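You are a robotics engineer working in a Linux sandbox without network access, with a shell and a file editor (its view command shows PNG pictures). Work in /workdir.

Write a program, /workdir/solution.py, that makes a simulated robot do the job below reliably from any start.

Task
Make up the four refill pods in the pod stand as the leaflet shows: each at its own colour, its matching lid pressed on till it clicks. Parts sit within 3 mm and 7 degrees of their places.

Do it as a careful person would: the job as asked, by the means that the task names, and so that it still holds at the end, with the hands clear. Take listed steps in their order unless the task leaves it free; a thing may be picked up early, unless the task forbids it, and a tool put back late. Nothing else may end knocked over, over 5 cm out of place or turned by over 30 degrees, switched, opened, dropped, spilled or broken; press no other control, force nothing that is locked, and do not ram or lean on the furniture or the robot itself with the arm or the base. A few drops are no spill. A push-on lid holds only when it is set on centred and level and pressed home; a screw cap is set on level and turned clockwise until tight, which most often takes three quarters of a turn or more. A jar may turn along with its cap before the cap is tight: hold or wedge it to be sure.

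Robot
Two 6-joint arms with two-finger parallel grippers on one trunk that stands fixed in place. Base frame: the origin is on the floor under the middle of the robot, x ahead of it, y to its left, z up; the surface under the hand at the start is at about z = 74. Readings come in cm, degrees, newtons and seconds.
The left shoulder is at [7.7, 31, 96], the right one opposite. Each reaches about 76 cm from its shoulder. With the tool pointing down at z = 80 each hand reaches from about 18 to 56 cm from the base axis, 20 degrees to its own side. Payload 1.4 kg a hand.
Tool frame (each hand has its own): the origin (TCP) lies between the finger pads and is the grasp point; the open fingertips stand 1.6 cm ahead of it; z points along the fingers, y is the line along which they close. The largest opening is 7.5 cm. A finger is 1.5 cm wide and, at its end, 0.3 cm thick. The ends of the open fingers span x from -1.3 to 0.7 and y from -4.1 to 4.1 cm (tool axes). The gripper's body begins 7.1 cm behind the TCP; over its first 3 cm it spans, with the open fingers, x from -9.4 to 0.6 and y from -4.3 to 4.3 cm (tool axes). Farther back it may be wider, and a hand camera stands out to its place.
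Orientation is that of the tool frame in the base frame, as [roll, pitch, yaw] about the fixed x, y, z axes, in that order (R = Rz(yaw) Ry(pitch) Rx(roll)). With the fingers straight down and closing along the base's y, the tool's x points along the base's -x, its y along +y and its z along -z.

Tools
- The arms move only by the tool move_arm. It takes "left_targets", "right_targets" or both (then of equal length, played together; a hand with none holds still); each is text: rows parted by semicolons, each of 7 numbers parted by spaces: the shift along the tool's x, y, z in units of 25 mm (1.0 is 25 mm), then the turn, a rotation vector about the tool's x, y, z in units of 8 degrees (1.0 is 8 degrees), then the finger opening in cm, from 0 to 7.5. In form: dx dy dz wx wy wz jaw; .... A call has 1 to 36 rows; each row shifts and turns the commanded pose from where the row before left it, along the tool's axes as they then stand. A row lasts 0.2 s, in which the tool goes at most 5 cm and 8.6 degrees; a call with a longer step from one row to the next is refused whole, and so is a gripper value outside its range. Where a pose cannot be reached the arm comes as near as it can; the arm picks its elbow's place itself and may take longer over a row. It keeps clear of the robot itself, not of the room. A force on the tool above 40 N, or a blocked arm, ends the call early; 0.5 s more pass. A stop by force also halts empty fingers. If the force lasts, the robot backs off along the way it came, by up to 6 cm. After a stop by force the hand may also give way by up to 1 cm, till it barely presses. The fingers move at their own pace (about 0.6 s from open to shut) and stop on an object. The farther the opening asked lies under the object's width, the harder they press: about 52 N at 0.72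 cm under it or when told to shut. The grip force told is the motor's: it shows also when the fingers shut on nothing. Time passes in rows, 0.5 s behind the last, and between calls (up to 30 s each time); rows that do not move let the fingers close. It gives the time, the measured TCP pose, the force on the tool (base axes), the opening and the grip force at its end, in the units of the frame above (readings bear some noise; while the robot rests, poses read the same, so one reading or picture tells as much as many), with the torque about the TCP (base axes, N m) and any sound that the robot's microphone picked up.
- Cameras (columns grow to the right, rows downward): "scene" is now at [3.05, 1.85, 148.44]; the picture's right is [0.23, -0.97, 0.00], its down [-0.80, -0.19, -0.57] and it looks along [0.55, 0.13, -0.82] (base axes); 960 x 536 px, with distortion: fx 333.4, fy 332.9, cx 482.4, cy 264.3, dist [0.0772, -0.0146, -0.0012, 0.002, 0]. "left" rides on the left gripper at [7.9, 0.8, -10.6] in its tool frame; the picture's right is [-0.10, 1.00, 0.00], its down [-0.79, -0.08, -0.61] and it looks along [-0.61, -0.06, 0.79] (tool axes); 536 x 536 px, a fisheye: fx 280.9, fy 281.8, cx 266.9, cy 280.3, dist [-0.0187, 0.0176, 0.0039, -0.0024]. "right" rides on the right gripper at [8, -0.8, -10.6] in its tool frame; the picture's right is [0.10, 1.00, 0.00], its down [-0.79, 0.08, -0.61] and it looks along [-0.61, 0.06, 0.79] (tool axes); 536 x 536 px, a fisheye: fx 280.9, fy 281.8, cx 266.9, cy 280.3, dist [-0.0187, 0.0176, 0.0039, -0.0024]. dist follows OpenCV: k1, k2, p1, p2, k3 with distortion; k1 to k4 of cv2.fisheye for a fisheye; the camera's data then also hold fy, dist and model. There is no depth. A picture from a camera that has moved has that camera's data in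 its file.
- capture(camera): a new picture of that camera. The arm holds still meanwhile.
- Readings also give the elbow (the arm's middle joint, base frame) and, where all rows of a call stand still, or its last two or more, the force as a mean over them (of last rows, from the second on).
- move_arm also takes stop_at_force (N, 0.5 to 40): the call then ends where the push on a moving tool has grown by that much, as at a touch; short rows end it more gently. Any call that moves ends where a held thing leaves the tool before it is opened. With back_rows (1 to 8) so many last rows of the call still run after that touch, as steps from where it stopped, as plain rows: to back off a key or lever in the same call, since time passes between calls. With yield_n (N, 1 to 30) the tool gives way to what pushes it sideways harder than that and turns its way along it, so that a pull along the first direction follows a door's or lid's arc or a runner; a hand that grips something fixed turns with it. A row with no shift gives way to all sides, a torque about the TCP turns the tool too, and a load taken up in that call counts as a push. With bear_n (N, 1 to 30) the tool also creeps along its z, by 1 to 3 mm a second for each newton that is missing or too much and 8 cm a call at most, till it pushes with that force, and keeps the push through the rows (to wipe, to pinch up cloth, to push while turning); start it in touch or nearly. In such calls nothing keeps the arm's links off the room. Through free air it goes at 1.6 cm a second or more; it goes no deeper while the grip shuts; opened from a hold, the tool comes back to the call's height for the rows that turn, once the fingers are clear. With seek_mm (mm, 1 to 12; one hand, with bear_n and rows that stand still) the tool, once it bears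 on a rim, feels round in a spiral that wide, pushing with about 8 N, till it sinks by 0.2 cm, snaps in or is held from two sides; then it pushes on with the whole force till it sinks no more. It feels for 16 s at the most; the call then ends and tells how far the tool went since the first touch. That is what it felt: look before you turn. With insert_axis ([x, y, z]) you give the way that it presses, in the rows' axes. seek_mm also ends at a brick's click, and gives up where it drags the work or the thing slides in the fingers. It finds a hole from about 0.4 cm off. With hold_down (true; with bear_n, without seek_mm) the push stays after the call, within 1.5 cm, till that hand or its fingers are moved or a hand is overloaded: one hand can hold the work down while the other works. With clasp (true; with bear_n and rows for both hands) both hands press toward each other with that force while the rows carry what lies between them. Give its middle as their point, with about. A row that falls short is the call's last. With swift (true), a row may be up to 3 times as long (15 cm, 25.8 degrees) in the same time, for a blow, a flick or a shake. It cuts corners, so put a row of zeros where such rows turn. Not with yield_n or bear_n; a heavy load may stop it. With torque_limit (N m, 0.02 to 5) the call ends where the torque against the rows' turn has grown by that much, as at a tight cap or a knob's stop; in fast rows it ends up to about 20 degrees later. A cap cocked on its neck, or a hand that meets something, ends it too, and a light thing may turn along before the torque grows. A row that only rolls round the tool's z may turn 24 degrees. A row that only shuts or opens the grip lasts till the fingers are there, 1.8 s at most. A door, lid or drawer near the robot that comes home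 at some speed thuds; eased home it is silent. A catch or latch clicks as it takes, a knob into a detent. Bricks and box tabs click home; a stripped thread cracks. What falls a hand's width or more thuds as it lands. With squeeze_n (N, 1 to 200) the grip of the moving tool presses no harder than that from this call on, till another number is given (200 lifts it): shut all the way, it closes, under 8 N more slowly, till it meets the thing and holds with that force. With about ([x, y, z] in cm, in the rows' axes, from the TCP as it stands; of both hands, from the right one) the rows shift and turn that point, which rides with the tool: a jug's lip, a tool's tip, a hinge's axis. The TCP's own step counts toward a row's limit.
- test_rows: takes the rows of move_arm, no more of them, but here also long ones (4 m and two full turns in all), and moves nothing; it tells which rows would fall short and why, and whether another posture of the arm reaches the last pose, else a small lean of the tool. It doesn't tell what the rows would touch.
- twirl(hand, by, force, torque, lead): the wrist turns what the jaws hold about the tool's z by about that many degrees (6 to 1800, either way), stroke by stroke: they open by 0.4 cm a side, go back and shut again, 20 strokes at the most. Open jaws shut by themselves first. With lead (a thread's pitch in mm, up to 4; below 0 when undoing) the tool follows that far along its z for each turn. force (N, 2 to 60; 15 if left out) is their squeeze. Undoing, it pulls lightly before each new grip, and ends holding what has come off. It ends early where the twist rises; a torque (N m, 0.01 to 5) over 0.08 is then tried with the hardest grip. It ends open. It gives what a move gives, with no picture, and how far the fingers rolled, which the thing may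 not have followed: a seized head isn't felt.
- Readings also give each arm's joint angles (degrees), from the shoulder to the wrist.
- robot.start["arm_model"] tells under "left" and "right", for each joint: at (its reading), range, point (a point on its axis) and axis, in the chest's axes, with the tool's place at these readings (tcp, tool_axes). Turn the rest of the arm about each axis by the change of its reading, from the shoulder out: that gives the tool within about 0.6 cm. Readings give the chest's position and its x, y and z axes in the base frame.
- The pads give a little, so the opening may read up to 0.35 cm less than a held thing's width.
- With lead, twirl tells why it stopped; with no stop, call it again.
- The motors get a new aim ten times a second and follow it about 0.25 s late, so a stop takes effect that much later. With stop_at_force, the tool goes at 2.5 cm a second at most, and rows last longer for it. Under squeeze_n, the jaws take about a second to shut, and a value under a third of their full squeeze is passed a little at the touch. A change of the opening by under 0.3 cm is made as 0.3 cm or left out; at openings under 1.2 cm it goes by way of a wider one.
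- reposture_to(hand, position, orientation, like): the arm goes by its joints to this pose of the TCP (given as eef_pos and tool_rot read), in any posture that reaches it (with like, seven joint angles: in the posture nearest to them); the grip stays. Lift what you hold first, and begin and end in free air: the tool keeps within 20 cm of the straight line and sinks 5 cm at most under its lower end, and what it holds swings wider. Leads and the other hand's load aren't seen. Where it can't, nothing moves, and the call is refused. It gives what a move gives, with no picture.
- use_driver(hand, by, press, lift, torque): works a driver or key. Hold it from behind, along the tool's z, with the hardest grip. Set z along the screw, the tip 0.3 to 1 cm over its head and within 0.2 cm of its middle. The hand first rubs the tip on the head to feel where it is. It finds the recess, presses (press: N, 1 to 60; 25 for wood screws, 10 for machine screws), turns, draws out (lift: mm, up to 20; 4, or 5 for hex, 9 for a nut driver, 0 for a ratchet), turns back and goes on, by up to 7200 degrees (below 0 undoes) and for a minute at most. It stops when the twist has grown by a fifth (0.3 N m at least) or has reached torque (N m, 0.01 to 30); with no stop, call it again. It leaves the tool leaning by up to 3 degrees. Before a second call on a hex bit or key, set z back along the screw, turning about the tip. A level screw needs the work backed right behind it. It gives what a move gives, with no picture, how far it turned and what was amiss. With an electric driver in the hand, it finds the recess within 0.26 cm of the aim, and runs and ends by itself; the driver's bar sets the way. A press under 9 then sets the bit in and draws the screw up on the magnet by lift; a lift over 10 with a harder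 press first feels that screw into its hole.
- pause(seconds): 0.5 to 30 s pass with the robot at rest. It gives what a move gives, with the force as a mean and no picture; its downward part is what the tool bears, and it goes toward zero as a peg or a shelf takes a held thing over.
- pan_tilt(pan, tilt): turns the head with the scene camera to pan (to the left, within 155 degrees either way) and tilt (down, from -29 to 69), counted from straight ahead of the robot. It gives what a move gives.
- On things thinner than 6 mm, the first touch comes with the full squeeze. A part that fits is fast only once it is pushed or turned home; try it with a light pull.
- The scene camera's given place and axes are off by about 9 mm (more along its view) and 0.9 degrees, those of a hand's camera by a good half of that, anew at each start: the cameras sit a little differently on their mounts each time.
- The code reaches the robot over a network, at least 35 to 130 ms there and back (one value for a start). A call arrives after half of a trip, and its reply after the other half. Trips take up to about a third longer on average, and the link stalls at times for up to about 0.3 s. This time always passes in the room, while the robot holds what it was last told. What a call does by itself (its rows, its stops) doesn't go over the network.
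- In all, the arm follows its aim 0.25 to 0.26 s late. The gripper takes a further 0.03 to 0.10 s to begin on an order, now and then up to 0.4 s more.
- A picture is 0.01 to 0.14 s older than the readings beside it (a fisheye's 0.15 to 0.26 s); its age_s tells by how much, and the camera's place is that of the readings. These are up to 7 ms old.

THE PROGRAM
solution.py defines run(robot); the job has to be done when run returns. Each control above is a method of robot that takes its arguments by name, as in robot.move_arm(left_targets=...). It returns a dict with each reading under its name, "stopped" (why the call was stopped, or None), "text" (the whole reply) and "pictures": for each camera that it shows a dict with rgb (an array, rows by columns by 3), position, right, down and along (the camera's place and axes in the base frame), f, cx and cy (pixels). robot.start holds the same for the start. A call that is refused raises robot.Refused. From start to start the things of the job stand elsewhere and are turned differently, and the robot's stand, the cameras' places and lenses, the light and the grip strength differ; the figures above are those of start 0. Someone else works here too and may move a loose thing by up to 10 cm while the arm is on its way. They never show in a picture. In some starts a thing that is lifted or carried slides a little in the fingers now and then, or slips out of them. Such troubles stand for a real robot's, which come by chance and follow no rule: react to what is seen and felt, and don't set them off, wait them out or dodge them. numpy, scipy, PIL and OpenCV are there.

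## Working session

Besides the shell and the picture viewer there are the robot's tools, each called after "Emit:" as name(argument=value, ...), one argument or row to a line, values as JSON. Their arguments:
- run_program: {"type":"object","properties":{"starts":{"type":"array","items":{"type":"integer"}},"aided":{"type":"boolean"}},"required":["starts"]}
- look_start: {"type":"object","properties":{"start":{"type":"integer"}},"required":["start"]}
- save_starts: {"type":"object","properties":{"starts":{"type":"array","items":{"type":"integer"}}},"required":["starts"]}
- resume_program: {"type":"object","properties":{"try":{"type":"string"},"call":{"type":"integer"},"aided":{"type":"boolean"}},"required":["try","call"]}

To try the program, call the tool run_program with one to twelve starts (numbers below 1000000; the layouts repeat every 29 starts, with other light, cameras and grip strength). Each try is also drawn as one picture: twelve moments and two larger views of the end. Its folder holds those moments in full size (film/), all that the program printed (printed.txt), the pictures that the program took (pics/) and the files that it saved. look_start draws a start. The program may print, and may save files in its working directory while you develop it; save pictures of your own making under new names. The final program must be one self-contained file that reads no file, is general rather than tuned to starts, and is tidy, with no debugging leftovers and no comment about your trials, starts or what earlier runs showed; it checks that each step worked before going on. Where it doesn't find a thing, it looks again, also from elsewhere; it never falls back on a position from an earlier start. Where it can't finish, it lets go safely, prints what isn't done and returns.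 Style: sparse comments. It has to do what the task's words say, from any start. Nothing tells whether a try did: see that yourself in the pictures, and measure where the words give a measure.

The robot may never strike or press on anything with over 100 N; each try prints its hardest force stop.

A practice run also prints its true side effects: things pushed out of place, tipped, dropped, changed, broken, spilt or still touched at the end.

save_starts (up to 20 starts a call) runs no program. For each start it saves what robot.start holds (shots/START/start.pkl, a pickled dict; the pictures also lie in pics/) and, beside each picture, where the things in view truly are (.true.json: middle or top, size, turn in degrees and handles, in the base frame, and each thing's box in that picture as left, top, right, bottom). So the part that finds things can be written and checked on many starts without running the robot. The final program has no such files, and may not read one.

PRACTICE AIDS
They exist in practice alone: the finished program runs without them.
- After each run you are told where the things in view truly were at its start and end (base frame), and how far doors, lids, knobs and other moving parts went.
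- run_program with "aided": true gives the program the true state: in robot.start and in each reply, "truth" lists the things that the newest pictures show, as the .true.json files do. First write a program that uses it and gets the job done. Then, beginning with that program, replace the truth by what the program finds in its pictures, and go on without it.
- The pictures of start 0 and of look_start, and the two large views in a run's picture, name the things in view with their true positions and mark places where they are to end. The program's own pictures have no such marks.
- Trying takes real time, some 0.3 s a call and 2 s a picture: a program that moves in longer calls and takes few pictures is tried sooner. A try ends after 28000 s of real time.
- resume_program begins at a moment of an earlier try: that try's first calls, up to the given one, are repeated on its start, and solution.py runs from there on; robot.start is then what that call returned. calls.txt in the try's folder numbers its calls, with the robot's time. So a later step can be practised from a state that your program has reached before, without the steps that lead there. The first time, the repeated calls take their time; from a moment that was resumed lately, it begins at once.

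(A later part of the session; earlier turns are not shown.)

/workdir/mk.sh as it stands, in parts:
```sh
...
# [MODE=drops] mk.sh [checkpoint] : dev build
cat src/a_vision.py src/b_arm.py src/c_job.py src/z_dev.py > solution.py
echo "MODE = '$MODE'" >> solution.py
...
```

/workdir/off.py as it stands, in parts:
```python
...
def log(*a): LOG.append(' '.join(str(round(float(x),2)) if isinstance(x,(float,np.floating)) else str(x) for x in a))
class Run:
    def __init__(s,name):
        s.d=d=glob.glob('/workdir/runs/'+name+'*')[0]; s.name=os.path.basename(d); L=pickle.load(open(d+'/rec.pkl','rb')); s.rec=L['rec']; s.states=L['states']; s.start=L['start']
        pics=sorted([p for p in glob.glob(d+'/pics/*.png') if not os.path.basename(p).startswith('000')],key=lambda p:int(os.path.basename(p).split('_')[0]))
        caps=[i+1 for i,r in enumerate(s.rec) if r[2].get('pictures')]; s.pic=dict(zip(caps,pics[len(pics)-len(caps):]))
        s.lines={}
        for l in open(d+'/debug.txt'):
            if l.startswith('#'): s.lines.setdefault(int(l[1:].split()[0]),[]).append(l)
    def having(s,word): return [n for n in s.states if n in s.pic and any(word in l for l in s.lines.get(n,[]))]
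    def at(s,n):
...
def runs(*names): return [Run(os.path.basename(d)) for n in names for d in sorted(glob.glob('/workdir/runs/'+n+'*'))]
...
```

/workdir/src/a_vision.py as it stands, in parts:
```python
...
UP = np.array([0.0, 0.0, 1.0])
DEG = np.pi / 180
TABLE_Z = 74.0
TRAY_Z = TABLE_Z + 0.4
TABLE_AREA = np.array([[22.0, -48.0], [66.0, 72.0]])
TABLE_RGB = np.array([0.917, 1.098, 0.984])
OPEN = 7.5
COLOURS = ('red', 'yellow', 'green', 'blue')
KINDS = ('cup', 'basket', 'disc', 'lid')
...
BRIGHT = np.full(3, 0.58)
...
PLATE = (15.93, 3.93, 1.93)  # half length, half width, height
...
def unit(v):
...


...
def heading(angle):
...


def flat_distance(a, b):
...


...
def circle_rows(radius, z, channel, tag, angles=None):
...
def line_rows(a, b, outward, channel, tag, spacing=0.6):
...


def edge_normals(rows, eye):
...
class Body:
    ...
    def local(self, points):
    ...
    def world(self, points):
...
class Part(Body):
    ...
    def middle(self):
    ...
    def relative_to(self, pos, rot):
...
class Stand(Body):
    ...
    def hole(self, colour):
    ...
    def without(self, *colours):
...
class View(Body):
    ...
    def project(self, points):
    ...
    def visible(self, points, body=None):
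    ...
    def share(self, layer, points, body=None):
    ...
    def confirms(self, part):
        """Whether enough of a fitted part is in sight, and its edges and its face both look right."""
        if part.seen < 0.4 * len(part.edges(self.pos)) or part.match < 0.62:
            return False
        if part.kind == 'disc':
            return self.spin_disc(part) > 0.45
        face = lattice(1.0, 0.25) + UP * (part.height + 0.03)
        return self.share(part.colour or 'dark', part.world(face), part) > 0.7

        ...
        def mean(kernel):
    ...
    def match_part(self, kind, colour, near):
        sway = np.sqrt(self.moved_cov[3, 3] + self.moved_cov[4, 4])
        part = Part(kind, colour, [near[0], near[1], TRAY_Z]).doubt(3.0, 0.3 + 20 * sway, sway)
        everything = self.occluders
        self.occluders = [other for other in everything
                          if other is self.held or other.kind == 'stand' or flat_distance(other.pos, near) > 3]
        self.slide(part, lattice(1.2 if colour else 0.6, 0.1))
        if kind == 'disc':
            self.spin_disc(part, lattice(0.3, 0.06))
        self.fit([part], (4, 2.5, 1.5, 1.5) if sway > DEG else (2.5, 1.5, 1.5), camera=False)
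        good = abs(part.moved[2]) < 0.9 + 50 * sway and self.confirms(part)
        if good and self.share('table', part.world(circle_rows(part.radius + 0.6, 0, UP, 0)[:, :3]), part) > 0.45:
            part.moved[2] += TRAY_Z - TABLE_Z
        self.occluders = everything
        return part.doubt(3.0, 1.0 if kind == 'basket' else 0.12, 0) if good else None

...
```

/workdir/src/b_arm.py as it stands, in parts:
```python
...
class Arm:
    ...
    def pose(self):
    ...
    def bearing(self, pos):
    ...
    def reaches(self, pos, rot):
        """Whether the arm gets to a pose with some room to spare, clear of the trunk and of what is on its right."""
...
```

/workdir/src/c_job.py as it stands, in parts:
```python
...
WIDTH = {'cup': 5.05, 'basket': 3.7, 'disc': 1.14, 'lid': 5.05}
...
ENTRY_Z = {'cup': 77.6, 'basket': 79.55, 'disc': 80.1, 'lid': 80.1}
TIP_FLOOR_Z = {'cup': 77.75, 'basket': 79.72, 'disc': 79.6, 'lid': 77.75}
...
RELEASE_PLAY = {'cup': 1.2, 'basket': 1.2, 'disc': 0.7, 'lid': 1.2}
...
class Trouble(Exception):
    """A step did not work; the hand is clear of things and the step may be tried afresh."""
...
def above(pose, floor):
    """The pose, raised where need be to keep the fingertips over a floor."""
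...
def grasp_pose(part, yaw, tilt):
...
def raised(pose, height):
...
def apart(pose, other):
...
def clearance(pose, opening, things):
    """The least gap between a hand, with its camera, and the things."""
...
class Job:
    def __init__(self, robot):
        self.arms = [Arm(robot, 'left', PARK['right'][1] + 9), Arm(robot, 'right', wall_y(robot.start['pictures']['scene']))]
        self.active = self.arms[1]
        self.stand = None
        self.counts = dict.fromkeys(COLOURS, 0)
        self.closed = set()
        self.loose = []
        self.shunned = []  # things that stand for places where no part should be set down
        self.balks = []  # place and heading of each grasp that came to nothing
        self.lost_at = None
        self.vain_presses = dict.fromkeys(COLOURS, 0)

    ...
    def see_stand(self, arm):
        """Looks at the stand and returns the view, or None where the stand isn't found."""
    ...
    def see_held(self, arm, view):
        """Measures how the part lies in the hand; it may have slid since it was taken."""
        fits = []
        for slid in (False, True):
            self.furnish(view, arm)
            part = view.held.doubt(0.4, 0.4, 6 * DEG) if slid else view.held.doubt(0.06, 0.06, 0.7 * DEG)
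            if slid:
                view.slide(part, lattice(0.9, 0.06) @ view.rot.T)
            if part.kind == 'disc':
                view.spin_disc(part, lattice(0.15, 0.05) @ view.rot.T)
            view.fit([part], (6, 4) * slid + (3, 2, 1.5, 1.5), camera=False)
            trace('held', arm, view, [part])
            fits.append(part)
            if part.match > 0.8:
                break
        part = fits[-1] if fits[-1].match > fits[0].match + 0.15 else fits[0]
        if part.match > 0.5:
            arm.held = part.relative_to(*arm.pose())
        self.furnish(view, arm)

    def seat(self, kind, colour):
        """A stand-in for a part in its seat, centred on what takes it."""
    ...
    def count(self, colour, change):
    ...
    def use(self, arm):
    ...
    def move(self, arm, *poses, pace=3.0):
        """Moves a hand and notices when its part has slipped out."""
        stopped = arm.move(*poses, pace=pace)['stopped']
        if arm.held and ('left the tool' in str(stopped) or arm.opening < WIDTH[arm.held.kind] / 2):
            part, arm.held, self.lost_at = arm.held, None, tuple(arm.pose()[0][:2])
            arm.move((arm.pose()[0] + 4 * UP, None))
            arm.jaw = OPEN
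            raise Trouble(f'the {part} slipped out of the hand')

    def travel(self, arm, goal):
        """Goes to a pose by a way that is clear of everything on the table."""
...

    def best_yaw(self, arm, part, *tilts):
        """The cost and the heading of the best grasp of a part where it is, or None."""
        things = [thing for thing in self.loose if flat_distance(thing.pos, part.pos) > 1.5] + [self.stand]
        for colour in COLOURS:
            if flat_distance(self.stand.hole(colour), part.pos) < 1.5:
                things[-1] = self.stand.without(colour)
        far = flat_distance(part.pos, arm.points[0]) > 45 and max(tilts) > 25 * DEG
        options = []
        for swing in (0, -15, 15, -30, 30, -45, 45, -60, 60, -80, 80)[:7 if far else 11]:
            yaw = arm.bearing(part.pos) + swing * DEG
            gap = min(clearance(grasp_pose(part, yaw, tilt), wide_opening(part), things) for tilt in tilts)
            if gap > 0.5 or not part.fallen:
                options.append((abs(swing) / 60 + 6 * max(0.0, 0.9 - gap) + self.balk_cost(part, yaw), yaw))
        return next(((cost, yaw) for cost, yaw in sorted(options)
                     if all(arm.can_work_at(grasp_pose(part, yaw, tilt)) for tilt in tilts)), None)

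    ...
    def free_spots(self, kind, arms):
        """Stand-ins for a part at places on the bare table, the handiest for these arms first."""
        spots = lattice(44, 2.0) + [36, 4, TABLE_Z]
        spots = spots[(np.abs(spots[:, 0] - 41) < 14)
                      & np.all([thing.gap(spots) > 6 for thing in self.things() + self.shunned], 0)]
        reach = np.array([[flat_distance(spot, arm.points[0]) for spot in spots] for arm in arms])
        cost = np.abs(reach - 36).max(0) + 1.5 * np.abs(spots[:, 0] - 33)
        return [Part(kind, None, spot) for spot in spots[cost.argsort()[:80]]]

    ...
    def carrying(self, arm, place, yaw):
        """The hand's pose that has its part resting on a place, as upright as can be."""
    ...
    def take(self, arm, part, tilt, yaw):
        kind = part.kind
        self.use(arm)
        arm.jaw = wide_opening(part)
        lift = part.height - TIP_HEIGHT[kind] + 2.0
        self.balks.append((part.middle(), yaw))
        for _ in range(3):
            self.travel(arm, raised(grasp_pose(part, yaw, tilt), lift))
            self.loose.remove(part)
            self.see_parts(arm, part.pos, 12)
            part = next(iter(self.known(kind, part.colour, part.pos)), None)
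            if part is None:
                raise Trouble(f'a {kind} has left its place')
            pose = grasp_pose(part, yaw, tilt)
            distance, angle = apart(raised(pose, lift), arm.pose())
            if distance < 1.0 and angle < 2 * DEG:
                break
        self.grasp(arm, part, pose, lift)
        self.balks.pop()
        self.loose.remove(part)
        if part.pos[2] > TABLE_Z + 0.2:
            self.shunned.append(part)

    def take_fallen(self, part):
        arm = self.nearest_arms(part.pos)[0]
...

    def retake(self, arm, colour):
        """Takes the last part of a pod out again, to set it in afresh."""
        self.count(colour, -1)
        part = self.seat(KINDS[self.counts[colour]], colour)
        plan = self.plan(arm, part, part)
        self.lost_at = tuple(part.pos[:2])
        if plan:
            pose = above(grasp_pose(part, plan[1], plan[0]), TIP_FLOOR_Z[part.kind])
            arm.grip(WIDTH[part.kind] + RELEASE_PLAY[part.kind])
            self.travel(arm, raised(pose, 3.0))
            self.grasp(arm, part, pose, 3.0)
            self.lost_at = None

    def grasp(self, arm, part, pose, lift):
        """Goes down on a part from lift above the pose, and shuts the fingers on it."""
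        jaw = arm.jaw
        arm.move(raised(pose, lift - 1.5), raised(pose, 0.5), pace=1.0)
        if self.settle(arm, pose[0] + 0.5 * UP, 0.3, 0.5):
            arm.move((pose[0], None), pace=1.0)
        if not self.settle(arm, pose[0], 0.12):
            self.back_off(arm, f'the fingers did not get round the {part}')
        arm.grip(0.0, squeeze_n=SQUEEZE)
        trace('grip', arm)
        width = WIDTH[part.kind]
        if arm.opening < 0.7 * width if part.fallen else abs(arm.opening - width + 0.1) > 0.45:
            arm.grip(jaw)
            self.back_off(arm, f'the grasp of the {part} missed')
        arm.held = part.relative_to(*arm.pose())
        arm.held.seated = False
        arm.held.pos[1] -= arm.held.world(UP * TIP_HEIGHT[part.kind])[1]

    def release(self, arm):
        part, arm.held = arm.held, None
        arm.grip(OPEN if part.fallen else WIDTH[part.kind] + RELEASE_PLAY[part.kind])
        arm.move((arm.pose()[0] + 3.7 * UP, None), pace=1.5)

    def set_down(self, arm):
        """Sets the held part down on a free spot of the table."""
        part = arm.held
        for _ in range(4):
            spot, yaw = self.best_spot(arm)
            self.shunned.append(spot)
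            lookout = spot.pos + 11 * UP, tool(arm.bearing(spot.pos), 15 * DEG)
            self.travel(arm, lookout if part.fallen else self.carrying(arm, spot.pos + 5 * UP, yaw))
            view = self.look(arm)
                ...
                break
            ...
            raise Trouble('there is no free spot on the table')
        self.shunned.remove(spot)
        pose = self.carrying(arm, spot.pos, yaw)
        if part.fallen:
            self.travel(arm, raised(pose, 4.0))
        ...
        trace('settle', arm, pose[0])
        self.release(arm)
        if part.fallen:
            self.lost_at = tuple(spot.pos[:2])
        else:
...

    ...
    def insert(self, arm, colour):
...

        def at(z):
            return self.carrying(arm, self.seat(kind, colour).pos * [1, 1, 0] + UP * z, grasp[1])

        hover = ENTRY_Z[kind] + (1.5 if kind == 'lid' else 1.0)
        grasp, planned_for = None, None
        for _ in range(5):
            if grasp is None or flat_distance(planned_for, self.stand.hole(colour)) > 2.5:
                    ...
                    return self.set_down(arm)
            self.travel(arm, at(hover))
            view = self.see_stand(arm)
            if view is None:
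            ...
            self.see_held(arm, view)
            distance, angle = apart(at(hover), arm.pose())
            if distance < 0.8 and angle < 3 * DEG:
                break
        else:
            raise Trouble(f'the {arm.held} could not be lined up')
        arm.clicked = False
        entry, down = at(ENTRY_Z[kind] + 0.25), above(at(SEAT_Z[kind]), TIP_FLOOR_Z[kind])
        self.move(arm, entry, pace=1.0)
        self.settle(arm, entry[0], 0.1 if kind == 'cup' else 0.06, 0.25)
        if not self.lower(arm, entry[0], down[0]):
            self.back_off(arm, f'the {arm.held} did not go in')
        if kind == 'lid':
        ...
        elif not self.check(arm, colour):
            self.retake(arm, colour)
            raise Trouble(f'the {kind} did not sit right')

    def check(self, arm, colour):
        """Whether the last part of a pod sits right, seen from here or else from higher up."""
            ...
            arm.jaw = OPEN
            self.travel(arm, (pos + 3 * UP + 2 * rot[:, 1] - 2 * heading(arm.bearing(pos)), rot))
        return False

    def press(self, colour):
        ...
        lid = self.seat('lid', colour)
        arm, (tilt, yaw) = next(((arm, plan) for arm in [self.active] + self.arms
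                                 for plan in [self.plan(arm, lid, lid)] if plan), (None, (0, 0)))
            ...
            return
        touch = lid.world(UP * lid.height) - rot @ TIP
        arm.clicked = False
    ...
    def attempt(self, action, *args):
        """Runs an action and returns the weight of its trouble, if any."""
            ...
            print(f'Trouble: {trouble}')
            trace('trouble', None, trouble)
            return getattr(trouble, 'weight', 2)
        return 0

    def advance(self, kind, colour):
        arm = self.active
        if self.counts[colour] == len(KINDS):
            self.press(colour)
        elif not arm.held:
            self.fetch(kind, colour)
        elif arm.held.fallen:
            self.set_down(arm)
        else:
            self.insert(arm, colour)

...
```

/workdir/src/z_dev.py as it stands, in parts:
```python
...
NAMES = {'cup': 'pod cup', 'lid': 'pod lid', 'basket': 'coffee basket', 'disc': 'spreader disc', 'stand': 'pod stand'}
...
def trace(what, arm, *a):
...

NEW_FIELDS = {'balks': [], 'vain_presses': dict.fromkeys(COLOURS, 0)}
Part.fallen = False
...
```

View /workdir/tmp/a.png

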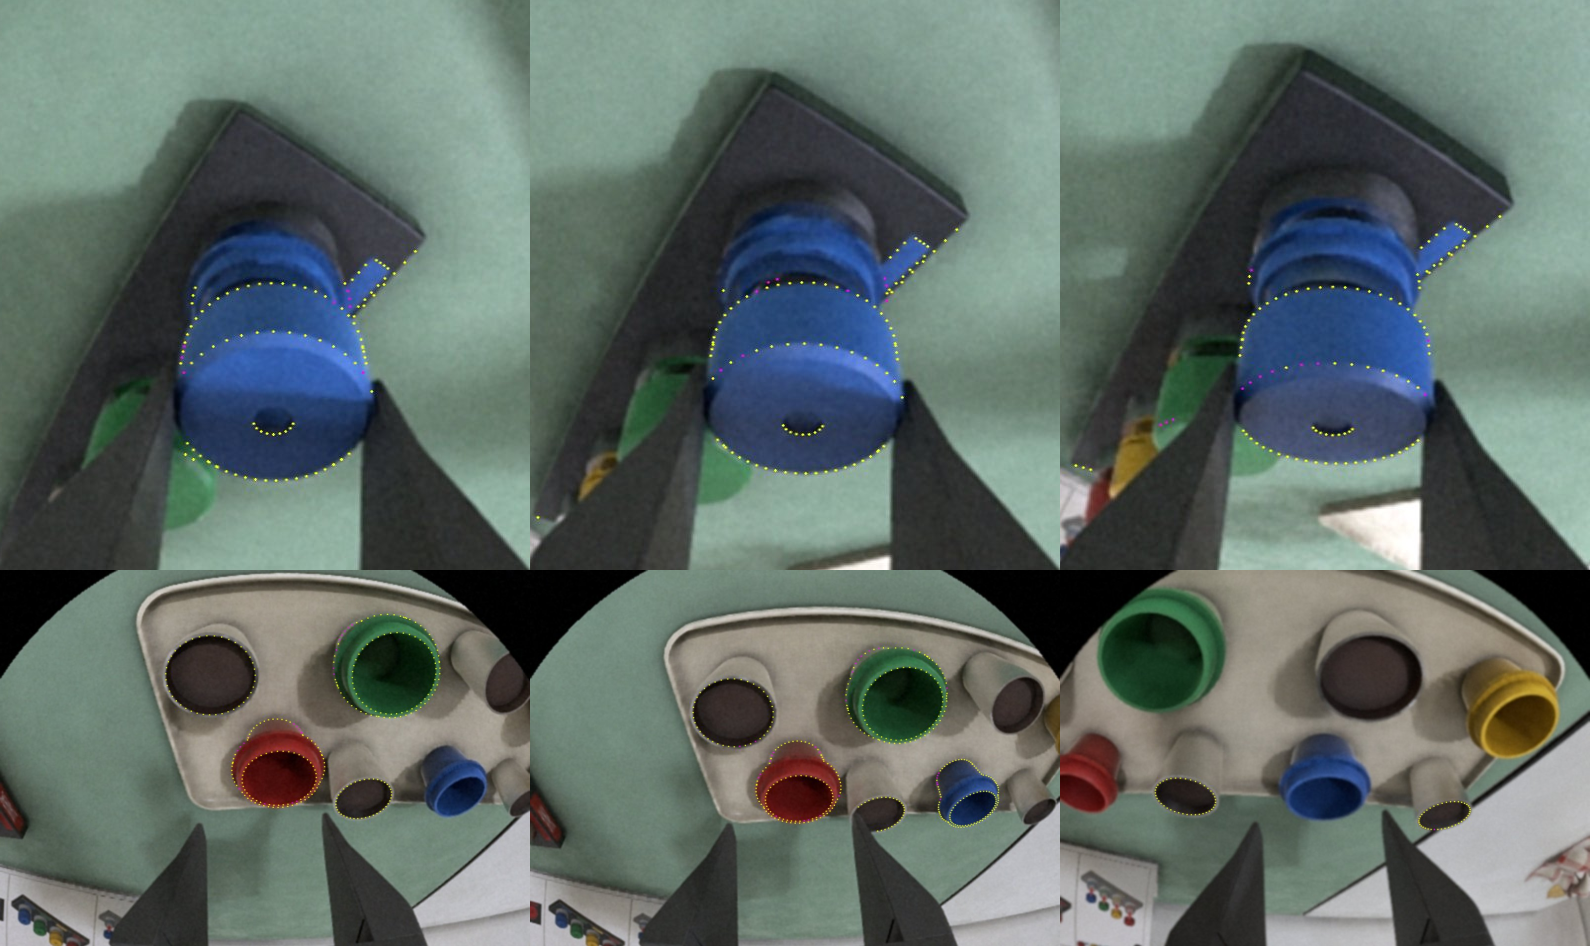

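```bash
cd /workdir && export OMP_NUM_THREADS=1 OPENBLAS_NUM_THREADS=1 && grep -h "66\.[56] 47\.[45]" runs/020_start57/debug.txt | cut -c1-300; cat > tmp/t49.py <<'E'
import sys; sys.path.insert(0,'/workdir')
from off import *
import re
rows=[];false=[]
for r in runs('020','013'):
    L=open(r.d+'/debug.txt').read().split('\n')
    for n in r.having('held'):
        if not any('stand' in l for l in r.lines[n]): continue
        job,arm=r.at(n)
        sl=[l for l in r.lines[n] if ' stand ' in l][-1]; seen=int(re.search(r' m [\d.]+ (\d+)',sl).group(1))
        pos,rot=arm.pose(); col=min(COLOURS,key=lambda c:flat_distance(job.stand.hole(c),pos))
        head=-rot[:,0]*[1,1,0]; k=COLOURS.index(col)
        a=np.degrees(np.arccos(unit(head)@job.stand.rot[:,0]*(1 if k<2 else -1)))
        nxt=[l for m in range(n+1,n+9) for l in r.lines.get(m,[])]
        fail=any('did not go' in l or 'caught' in l for l in nxt)
        F=max([float(re.search(r'F \[(.*?)\]',l).group(1).split()[2]) for m in range(n+1,n+7) for l in r.lines.get(m,[]) if 'settle' in l and 'w 0.0' not in l] or [-9])
        rows.append((arm.held.kind,k in(0,3),a,seen,fail,F,r.name,n))
    for n in r.having('parts'):
        T=r.rec[n-1][2].get('truth') or []
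        for l in r.lines[n]:
            for k,x,y,z,m in re.findall(r'(cup|basket|disc|lid) ([\d.-]+) ([\d.-]+) ([\d.]+) m([\d.]+)',l):
                d=min([np.hypot(t['centre'][0]-float(x),t['centre'][1]-float(y)) for t in T if t['name']==NAMES[k]] or [99])
                if d>3 and k in('basket','cup'): false.append((r.name,n,k,x,y,z,m,round(d,1)))
for kind in KINDS:
    for name,sel in (('end,along',lambda x:x[1] and x[2]<35),('other',lambda x:not(x[1] and x[2]<35))):
        R=[x for x in rows if x[0]==kind and sel(x)]
        print(kind,name,len(R),'seen',np.percentile([x[3] for x in R],[0,10,50]),'fails',sum(x[4] for x in R),'F>5:',sum(x[5]>5 for x in R))
print([ (x[0],x[1],round(x[2]),x[3],x[6][-7:],x[7]) for x in rows if x[4]])
for f in false: print(f)
E
timeout 550 python3 tmp/t49.py
```

```text
cup end,along 3 seen [147.  148.4 154. ] fails 0 F>5: 0
cup other 69 seen [ 79.  202.6 265. ] fails 0 F>5: 0
basket end,along 4 seen [111.  115.2 131.5] fails 0 F>5: 0
basket other 67 seen [21. 51. 96.] fails 0 F>5: 2
disc end,along 9 seen [24. 24. 70.] fails 0 F>5: 0
disc other 69 seen [ 27.   52.8 117. ] fails 2 F>5: 2
lid end,along 11 seen [19. 20. 24.] fails 3 F>5: 5
lid other 62 seen [ 20.   50.1 108.5] fails 0 F>5: 2
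[('disc', True, 174, 119, 'start29', 192), ('lid', True, 28, 19, 'start51', 396), ('lid', True, 28, 20, 'start51', 405), ('lid', True, 28, 22, 'start51', 408), ('disc', False, 160, 77, 'start27', 208)]
('020_start29', 7, 'basket', '52.8', '63.4', '74.74', '0.63', np.float64(3.1))
('020_start57', 7, 'basket', '67.3', '47.5', '73.88', '0.70', np.float64(17.3))
('013_start6', 181, 'cup', '43.4', '-11.7', '73.97', '0.64', np.float64(33.8))
```

```bash
cd /workdir && export OMP_NUM_THREADS=1 OPENBLAS_NUM_THREADS=1 && cat >> tmp/t49.py <<'E'
print(sorted([(round(x[2]),x[3],x[0][0]) for x in rows if x[1] and x[0] in('lid','disc') and x[2]<100]))
print(sorted([(round(x[2]),x[3],x[0][0]) for x in rows if not x[1] and x[0] in('lid','disc') and x[3]<60]))
M={k:[] for k in KINDS}
for r in runs('020','013'):
    for n in r.having('parts'):
        for l in r.lines[n]:
            for k,x,y,z,m in re.findall(r'(cup|basket|disc|lid) ([\d.-]+) ([\d.-]+) ([\d.]+) m([\d.]+)',l): M[k].append(float(m))
for k in KINDS: print(k,len(M[k]),np.sort(M[k])[:14],np.percentile(M[k],[5,10,50]))
E
timeout 550 python3 tmp/t49.py | tail -6; python3 - <<'E'
import cv2,numpy as np
ims=[cv2.imread('/workdir/runs/%s/v%03d.jpg'%a)[200:760,200:900] for a in (('020_start57',7),('020_start29',7))]
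cv2.imwrite('/workdir/tmp/a.png',np.hstack(ims))
E
```

```text
[(0, 70, 'd'), (10, 74, 'l'), (11, 146, 'd'), (15, 59, 'l'), (15, 108, 'd'), (16, 25, 'd'), (17, 29, 'l'), (17, 190, 'd'), (18, 75, 'l'), (21, 94, 'l'), (21, 185, 'd'), (28, 19, 'l'), (28, 20, 'l'), (28, 22, 'l'), (28, 24, 'l'), (29, 20, 'l'), (29, 23, 'l'), (29, 24, 'd'), (29, 28, 'd'), (35, 22, 'l'), (35, 24, 'd'), (38, 138, 'd'), (38, 138, 'l'), (40, 140, 'd'), (41, 138, 'l'), (45, 21, 'l'), (45, 21, 'l'), (45, 27, 'd'), (45, 35, 'd'), (52, 20, 'l'), (52, 37, 'd'), (52, 146, 'd'), (53, 136, 'l'), (54, 40, 'd'), (54, 140, 'd'), (54, 141, 'd'), (54, 142, 'l'), (54, 143, 'd'), (54, 144, 'd'), (56, 144, 'l'), (56, 150, 'd'), (58, 137, 'l'), (58, 150, 'd'), (71, 138, 'l'), (71, 151, 'd'), (84, 155, 'l'), (84, 164, 'd'), (94, 134, 'l'), (94, 137, 'd')]
[(22, 53, 'd'), (22, 56, 'l'), (25, 51, 'l'), (26, 49, 'd'), (28, 51, 'l'), (29, 56, 'l'), (36, 46, 'l'), (36, 48, 'l'), (36, 55, 'd'), (82, 50, 'l'), (108, 56, 'l')]
cup 209 [0.64 0.75 0.77 0.77 0.78 0.79 0.79 0.8  0.8  0.81 0.82 0.82 0.82 0.82] [0.82 0.84 0.92]
basket 407 [0.62 0.63 0.7  0.78 0.8  0.8  0.8  0.8  0.8  0.8  0.83 0.83 0.83 0.83] [0.86 0.93 1.  ]
disc 285 [0.53 0.65 0.65 0.69 0.69 0.7  0.7  0.7  0.71 0.71 0.71 0.72 0.72 0.72] [0.72 0.75 0.86]
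lid 468 [0.56 0.61 0.62 0.65 0.68 0.68 0.69 0.7  0.71 0.71 0.72 0.72 0.73 0.73] [0.78 0.81 0.9 ]
```

View /workdir/tmp/a.png

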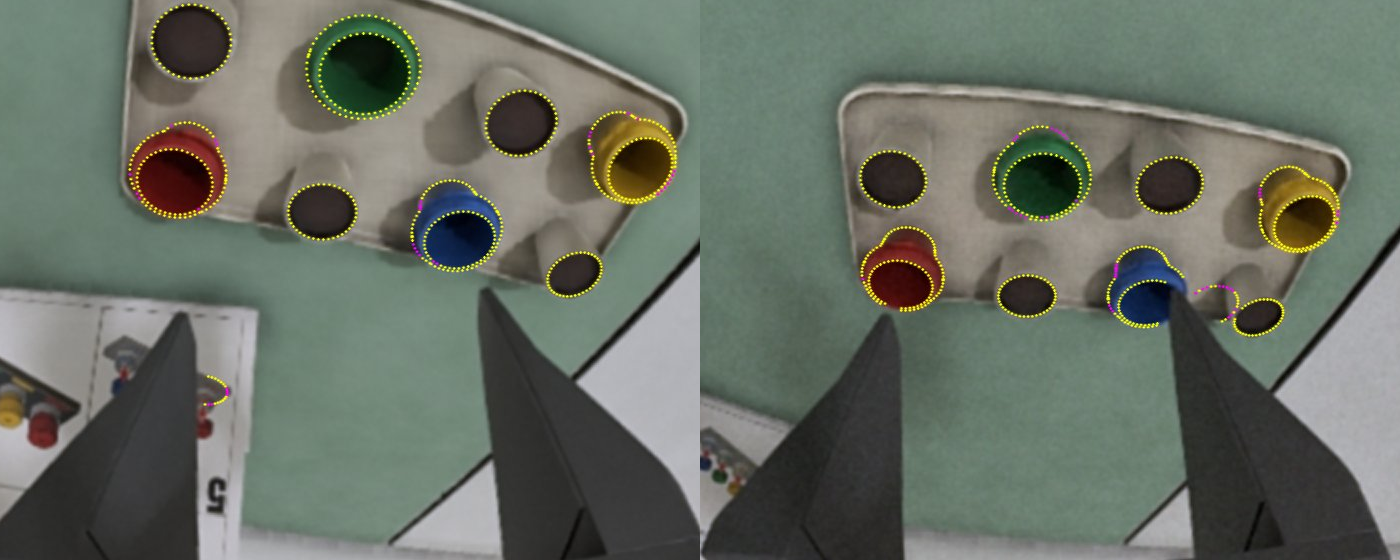

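```bash
cd /workdir && sed -n '/^class Stand/,/^class Fingers/p' src/a_vision.py | tail -n +36
```

```text
    def gap(self, points):
        x = self.local(points)
        plate = np.max(np.c_[np.abs(x[:, :2]), x[:, 2]] - PLATE, 1)
        radius, top = PROFILE['ring'][1]
        rings = np.maximum(np.hypot(np.abs(x[:, :1] - HOLE_X).min(1), x[:, 1]) - radius, x[:, 2] - top)
        return np.min([plate, rings] + [part.gap(x) for part in self.contents()], 0)

    def covers(self, points, margin):
        return (np.abs(self.local(points)[..., :2]) < np.array(PLATE[:2]) + margin).all(-1)

    def local_edges(self, eye):
        x, y, top = PLATE
        corners = np.array([[-x, -y, 0], [x, -y, 0], [x, y, 0], [-x, y, 0]])
        rows = []
        for k in range(4):
            a, b = corners[k], corners[(k + 1) % 4]
            out = np.cross(unit(b - a), UP)
            if (eye - a) @ out < -1:
                rows.append(line_rows(a + top * UP, b + top * UP, out, -BRIGHT, 40))
        half, y0, y1, z = LABEL
        for colour, x in zip(COLOURS, HOLE_X):
            corners = np.array([[x - half, y0, z], [x + half, y0, z], [x + half, y1, z], [x - half, y1, z]])
            for k in range(4):
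                a, b = corners[k], corners[(k + 1) % 4]
                rows.append(line_rows(a, b, np.cross(unit(b - a), UP), TINT[colour], 30, 0.22 if k % 2 else 0.4))
            if not self.counts[colour]:
                inner = circle_rows(*MOUTH['ring'], -BRIGHT, 20)
                inner = inner[inner[:, 6:9] @ (eye - [x, 0, 0]) > -0.1 * (eye[2] - 3)]
                rows.append(np.vstack([inner, circle_rows(*PROFILE['ring'][1], BRIGHT, 21)]) + np.eye(13)[0] * x)
        rows = np.vstack(rows + [part.edges(eye) for part in self.landmarks()])
        return rows[~self.local_hides(eye, rows[:, :3] + 0.03 * UP)]

    def local_hides(self, eye, points):
        return np.any([hits(PROFILE['ring'], eye - [x, 0, 0], points - [x, 0, 0], 1.0) for x in HOLE_X]
                      + [part.hides(eye, points) for part in self.contents() if part.kind != 'disc'], 0)

    def hides(self, eye, points):
        return self.local_hides(self.local(eye), self.local(points))


class Fingers(Body):
```

```bash
cd /workdir && export OMP_NUM_THREADS=1 OPENBLAS_NUM_THREADS=1 && cat > tmp/t50.py <<'E'
import sys; sys.path.insert(0,'/workdir')
from off import *
import re
strips=[];res={0:[],1:[]}
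for r in runs('020'):
    ns=[n for n in r.having('held') if any(' stand ' in l and int(re.search(r' m [\d.]+ (\d+)',l).group(1))>120 for l in r.lines[n])]
    col=[]
    for n in ns[1::max(1,len(ns)//5)][:5]:
        job,arm=r.at(n); v=job.see_stand(arm); st=job.stand; eye=st.local(v.pos); x,y,top=PLATE
        C=np.array([[-x,-y,0],[x,-y,0],[x,y,0],[-x,y,0]])
        for k in range(4):
            a,b=C[k],C[(k+1)%4]; out=np.cross(unit(b-a),UP)
            if (eye-a)@out<2: continue
            ims=[]
            for j,z in enumerate((top,0)):
                rows=line_rows(a+z*UP,b+z*UP,out if j else out-UP,-BRIGHT,40); rows[:,:9]=(rows[:,:9].reshape(-1,3)@st.rot.T).reshape(-1,9); rows[:,:3]+=st.pos
                rows=rows[v.visible(rows[:,:3],st)&(np.linalg.norm(rows[:,:3]-v.pos,axis=1)<24)]
                if len(rows)<5: break
                nrm=edge_normals(rows,v.pos); s=np.arange(-.4,.401,.02)
                uv=v.project(rows[:,None,:3]+s[:,None]*nrm[:,None])
                P=np.stack([map_coordinates(v.rgb[...,c],[uv[...,1],uv[...,0]],order=1) for c in range(3)],-1)
                p=np.median(P,0); ims.append(p)
                h=np.log(p+.03); g=np.gradient(h[:,1]-h[:,2] if j==0 else p.mean(1)); g=g[10:31]
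                res[j].append((s[10:31][g.argmax()],g.max()))
            if len(ims)==2: col.append(np.repeat(np.vstack([ims[0],np.ones((2,3))*2,ims[1]])[None],4,0))
    col=np.vstack(col[:8]); strips.append(np.vstack([col,np.zeros((34-len(col),*col.shape[1:]))]))
im=np.vstack([np.hstack([np.pad(s,((0,0),(0,4),(0,0))) for s in strips[i:i+4]]) for i in range(0,12,4)])
im=cv2.resize(np.clip(im[...,::-1]*220,0,255).astype(np.uint8),None,fx=4,fy=4,interpolation=cv2.INTER_NEAREST)
for i in range(4):
    for o in (20,63): im[::3,(i*88+o)*4+2]=(0,0,255)
cv2.imwrite('/workdir/tmp/a.png',im)
for j in res: a=np.array(res[j]); print(j,len(a),np.percentile(a[:,0],[5,25,50,75,95]),np.percentile(a[:,1],[5,50,95]))
E
timeout 550 python3 tmp/t50.py
```

```text
Traceback (most recent call last):
  File "/workdir/tmp/t50.py", line 26, in <module>
    col=np.vstack(col[:8]); strips.append(np.vstack([col,np.zeros((34-len(col),*col.shape[1:]))]))
ValueError: need at least one array to concatenate
```

View /workdir/tmp/a.png

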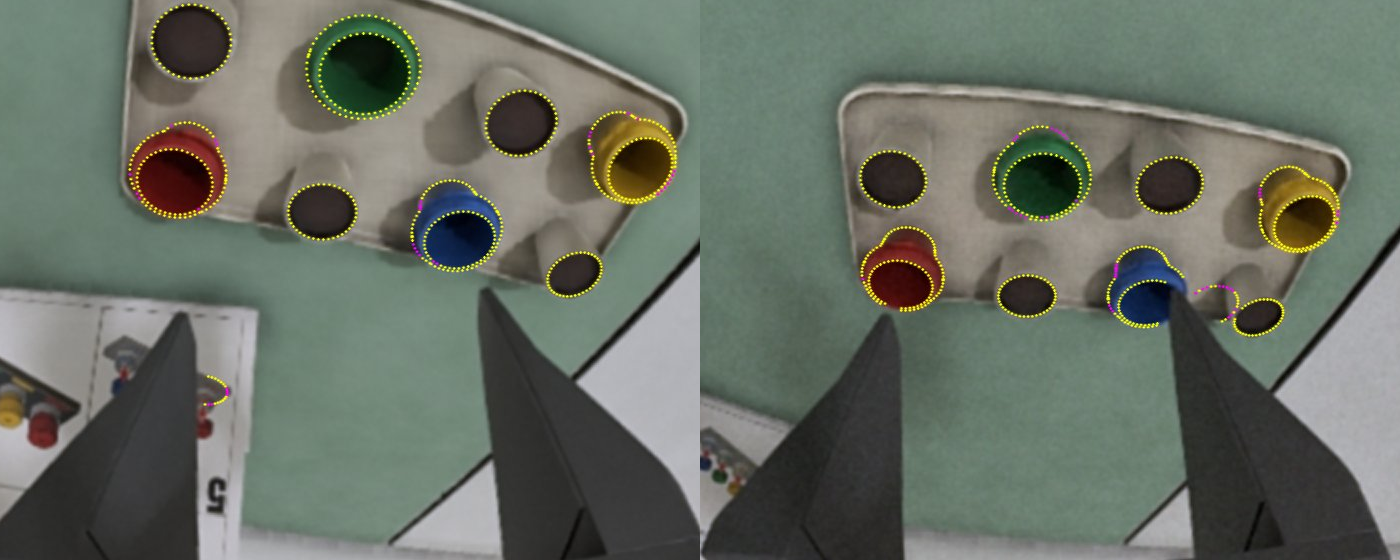

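```bash
cd /workdir && export OMP_NUM_THREADS=1 OPENBLAS_NUM_THREADS=1 && sed -i 's/col=np.vstack(col\[:8\]);/col=np.vstack(col[:8] or [np.zeros((4,84,3))]);/' tmp/t50.py && timeout 550 python3 tmp/t50.py
```

```text
0 44 [-0.18  0.    0.04  0.13  0.2 ] [0.02 0.04 0.07]
1 44 [-0.2  -0.2   0.02  0.18  0.2 ] [0.01 0.02 0.08]
```

```bash
cd /workdir && export OMP_NUM_THREADS=1 OPENBLAS_NUM_THREADS=1 && cp -r src src_020 && python3 - <<'E'
def sub(path, old, new, n=1):
    s=open(path).read(); assert s.count(old)==n,(path,old,s.count(old)); open(path,'w').write(s.replace(old,new))
A,B,C='src/a_vision.py','src/b_arm.py','src/c_job.py'
# false parts
sub(A,'''part.match < 0.62:
''','''part.match < (0.76 if part.kind == 'basket' and not part.seated else 0.62):
''')
sub(A,'''        if good and self.share('table', part.world(circle_rows(part.radius + 0.6, 0, UP, 0)[:, :3]), part) > 0.45:
            part.moved[2] += TRAY_Z - TABLE_Z
''','''        around = part.world(circle_rows(part.radius + 0.6, 0, UP, 0)[:, :3])
        if self.share('table', around, part) > 0.45:
            part.moved[2] += TRAY_Z - TABLE_Z
        elif part.pos[0] > LEAFLET_X and self.share('grey', around, part) > 0.3:
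            good = False
''')
sub(A,'''TABLE_RGB =''','''LEAFLET_X = 61.0  # beyond this, a part on white ground is a drawing
TABLE_RGB =''')
# state
sub(C,'''        self.balks = []  # place and heading of each grasp that came to nothing
        self.lost_at = None
''','''        self.depots = []  # places where parts have been set down
        self.trying, self.balks = None, []  # place and heading of the grasp in hand, and of those that failed
        self.lost_at, self.slipped = None, False
''')
sub(C,'''            part, arm.held, self.lost_at = arm.held, None, tuple(arm.pose()[0][:2])
''','''            part, arm.held = arm.held, None
            self.lost_at, self.slipped, self.trying = tuple(arm.pose()[0][:2]), True, None
''')
sub(C,'''        spots = spots[(np.abs(spots[:, 0] - 41) < 14)
''','''        spots = spots[(np.abs(spots[:, 0] - 41) < 14) & (spots[:, 1] > max(arm.right_bound for arm in arms) + 10)
''')
sub(C,'''        self.balks.append((part.middle(), yaw))
        for _ in range(3):
            self.travel''','''        for _ in range(3):
            self.trying = part.middle(), yaw
            self.travel''')
sub(C,'''                raise Trouble(f'a {kind} has left its place')
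            pose =''','''                raise Trouble(f'a {kind} has left its place')
            if clearance(grasp_pose(part, yaw, tilt), arm.jaw, self.others(part)) < 0.3:
                yaw = (self.best_yaw(arm, part, tilt) or (0, yaw))[1]
            pose =''')
sub(C,'''                break
        self.grasp(arm, part, pose, lift)
        self.balks.pop()
        self.loose.remove(part)
        if part.pos[2] > TABLE_Z + 0.2:
            self.shunned.append(part)
''','''                break
        else:
            self.travel(arm, raised(pose, lift))
        self.grasp(arm, part, pose, lift)
        self.loose.remove(part)
        if part.pos[2] > TABLE_Z + 0.2 and all(flat_distance(part.pos, depot) > 6 for depot in self.depots):
            self.shunned.append(part)
''')
sub(C,'''        self.balks.append((part.middle(), yaw))
        self.grasp(arm, part, grasp_pose(part, yaw, tilt), 5.0)
        self.balks.pop()
''','''        self.trying = part.middle(), yaw
        self.grasp(arm, part, grasp_pose(part, yaw, tilt), 5.0)
''')
sub(C,'''        arm.held = part.relative_to(*arm.pose())
        arm.held.seated = False
''','''        self.trying = None
        arm.held = part.relative_to(*arm.pose())
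        arm.held.seated = False
''')
sub(C,'''    def best_yaw(self, arm, part, *tilts):
        """The cost and the heading of the best grasp of a part where it is, or None."""
        things = [thing for thing in self.loose if flat_distance(thing.pos, part.pos) > 1.5] + [self.stand]
        for colour in COLOURS:
            if flat_distance(self.stand.hole(colour), part.pos) < 1.5:
                things[-1] = self.stand.without(colour)
''','''    def others(self, part):
        """All things but a part, or the pod that it is in."""
        own = [colour for colour in COLOURS if flat_distance(self.stand.hole(colour), part.pos) < 1.5]
        return [thing for thing in self.loose if flat_distance(thing.pos, part.pos) > 1.5] + [self.stand.without(*own)]

    def best_yaw(self, arm, part, *tilts):
        """The cost and the heading of the best grasp of a part where it is, or None."""
        things = self.others(part)
''')
sub(C,'''        self.shunned.remove(spot)
''','''        self.shunned.remove(spot)
        self.depots.append(spot.pos)
''')
old=open(C).read()
i,j=old.index('    def retake(self'),old.index('    def grasp(self')
open(C,'w').write(old[:i]+'''    def hover_over(self, part, lift):
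        """Brings an empty hand over a part in its seat; returns the arm, and the pose that grasps the part."""
        for arm in [self.active] + self.arms:
            plan = self.plan(arm, part, part)
            if plan:
                self.use(arm)
                pose = above(grasp_pose(part, plan[1], plan[0]), TIP_FLOOR_Z[part.kind])
                arm.jaw = WIDTH[part.kind] + RELEASE_PLAY[part.kind]
                self.travel(arm, raised(pose, lift))
                return arm, pose
        raise Trouble(f'the {part} is out of reach')

    def retake(self, colour):
        """Takes the last part of a pod out again; as it may lie any way, it counts as fallen."""
        self.count(colour, -1)
        part = self.seat(KINDS[self.counts[colour]], colour)
        self.lost_at = tuple(part.pos[:2])
        arm, pose = self.hover_over(part, 5.0)
        part.fallen = True
        self.grasp(arm, part, pose, 5.0)

    def check_landing(self, kind, colour):
        """A part that slipped out over a pod may have dropped into it, well or askew."""
        self.slipped = False
        pods = [other for other in (COLOURS if kind in ('basket', 'disc') else [colour])
                if self.counts[other] == KINDS.index(kind) and flat_distance(self.stand.hole(other), self.lost_at) < 8]
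        for other in sorted(pods, key=lambda other: flat_distance(self.stand.hole(other), self.lost_at)):
            arm, _ = self.hover_over(self.seat(kind, other), 6.0)
            self.count(other, 1)
            if self.check(arm, other):
                self.lost_at = None
                return
            if self.attempt(self.retake, other) == 0:
                return

'''+old[j:])
sub(C,'''            self.retake(arm, colour)
            raise Trouble(f'the {kind} did not sit right')''','''            self.retake(colour)
            raise Trouble(f'the {kind} did not sit right')''')
old=open(C).read()
i,j=old.index("        arm, (tilt, yaw) = next(((arm, plan)"),old.index("        touch = lid.world")
open(C,'w').write(old[:i]+'''        arm = self.active
        if flat_distance(arm.pose()[0], lid.pos) > 1.5:
            arm, _ = self.hover_over(lid, 3.7)
            if not self.check(arm, colour):
                self.retake(colour)
                raise Trouble('the lid did not sit right')
            lid = self.seat('lid', colour)
        rot = arm.pose()[1]
'''+old[j:])
sub(C,"                self.retake(arm, colour)\n","                self.retake(colour)\n")
sub(C,'''            self.travel(arm, (pos + 3 * UP + 2 * rot[:, 1] - 2 * heading(arm.bearing(pos)), rot))
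''','''            arm.move((pos + 3 * UP + 2 * rot[:, 1] - 2 * heading(arm.bearing(pos)), rot))
''')
sub(C,'''        elif not arm.held:
            self.fetch''','''        elif self.slipped:
            self.check_landing(kind, colour)
        elif not arm.held:
            self.fetch''')
sub(C,'''            trace('trouble', None, trouble)
''','''            trace('trouble', None, trouble)
            self.balks += [self.trying] * bool(self.trying)
            self.trying = None
''')
# look from aside
sub(C,'''        def at(z):
            return self.carrying(arm, self.seat(kind, colour).pos * [1, 1, 0] + UP * z, grasp[1])

        hover = ENTRY_Z[kind] + (1.5 if kind == 'lid' else 1.0)
        grasp, planned_for = None, None
''','''        def at(z, beyond=0.0):
            place = self.seat(kind, colour).pos * [1, 1, 0] + UP * z + beyond * heading(grasp[1])
            return self.carrying(arm, place, grasp[1])

        hover = (ENTRY_Z[kind] + (1.5 if kind == 'lid' else 1.0), 0.0)
        grasp, planned_for, lookout, aside = None, None, hover, (ENTRY_Z[kind] + 4.0, 3.2)
''')
sub(C,"            self.travel(arm, at(hover))\n","            self.travel(arm, at(*lookout))\n")
sub(C,'''            distance, angle = apart(at(hover), arm.pose())
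            if distance < 0.8 and angle < 3 * DEG:
                break
''','''            if self.stand.seen < 45 and arm.reaches(*at(*aside)):  # the part hides too much of the stand
                lookout = aside
            distance, angle = apart(at(*lookout), arm.pose())
            if distance < 0.8 and angle < 3 * DEG:
                break
''')
sub(C,'''        arm.clicked = False
        entry, down''','''        arm.clicked, self.trying = False, (planned_for, grasp[1])
        entry, down''')
sub(C,'''        self.move(arm, entry, pace=1.0)
''','''        self.move(arm, *[at(*hover)] * (lookout is aside), entry, pace=1.0)
''')
sub(C,'''        self.release(arm)
        self.count(colour, 1)
''','''        self.trying = None
        self.release(arm)
        self.count(colour, 1)
''')
sub('src/z_dev.py',"NEW_FIELDS = {","NEW_FIELDS = {'depots': [], 'trying': None, 'slipped': False, ")
E
sed -n '/    def press/,/    def fetch/p' src/c_job.py; ls runs/020_start51/ck* | tail -2;  ls runs/020_start36/ck* | head -4
```

```text
    def press(self, colour):
        """Presses a lid with the shut fingertips until it clicks."""
        lid = self.seat('lid', colour)
        arm = self.active
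        if flat_distance(arm.pose()[0], lid.pos) > 1.5:
            arm, _ = self.hover_over(lid, 3.7)
            if not self.check(arm, colour):
                self.retake(colour)
                raise Trouble('the lid did not sit right')
            lid = self.seat('lid', colour)
        rot = arm.pose()[1]
        touch = lid.world(UP * lid.height) - rot @ TIP
        arm.clicked = False
        arm.grip(0.0)
        arm.move((touch + 0.7 * UP, None), pace=1.0)
        self.settle(arm, touch + 0.7 * UP, 0.25, 0.5)
        step, depth = arm.pose()[0][2] - touch[2] + 0.5, 0.0
        while not arm.clicked and max(arm.load(), arm.force[2] - 3) < 30 and depth < 4.5:
            stopped = arm.move((arm.pose()[0] - step * UP, None), pace=0.3)['stopped']
            step, depth = 0.4 if arm.load() < 22 else 0.2, depth + step
            trace('settle', arm, touch)
            if stopped:
                break
        arm.move((arm.pose()[0] + (depth + 2.0) * UP, None), pace=1.5)
        if not arm.clicked:
            self.vain_presses[colour] += 1
            if self.vain_presses[colour] == 2:
                self.retake(colour)
            raise Trouble('the lid did not click')
        self.closed.add(colour)

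    def fetch(self, kind, colour):
runs/020_start51/ck353.pkl
runs/020_start51/ck387.pkl
runs/020_start36/ck007.pkl
runs/020_start36/ck029.pkl
runs/020_start36/ck049.pkl
runs/020_start36/ck169.pkl
```

```bash
cd /workdir && cat mk.sh && wc -l src/*.py && ls runs | tail -20
```

```text
#!/bin/sh
# [MODE=drops] mk.sh [checkpoint] : dev build
cat src/a_vision.py src/b_arm.py src/c_job.py src/z_dev.py > solution.py
echo "MODE = '$MODE'" >> solution.py
cat src/y_drops.py >> solution.py
[ -n "$1" ] && echo "RESUME = '/workdir/$1'" >> solution.py
exit 0
  721 src/a_vision.py
  189 src/b_arm.py
  707 src/c_job.py
   44 src/y_drops.py
  164 src/z_dev.py
 1825 total
013_start28
013_start6
014_start24
015_start24
016_start24
017_start24
018_start22
019_start22
020_start29
020_start32
020_start36
020_start42
020_start44
020_start45
020_start49
020_start51
020_start52
020_start53
020_start54
020_start57
```

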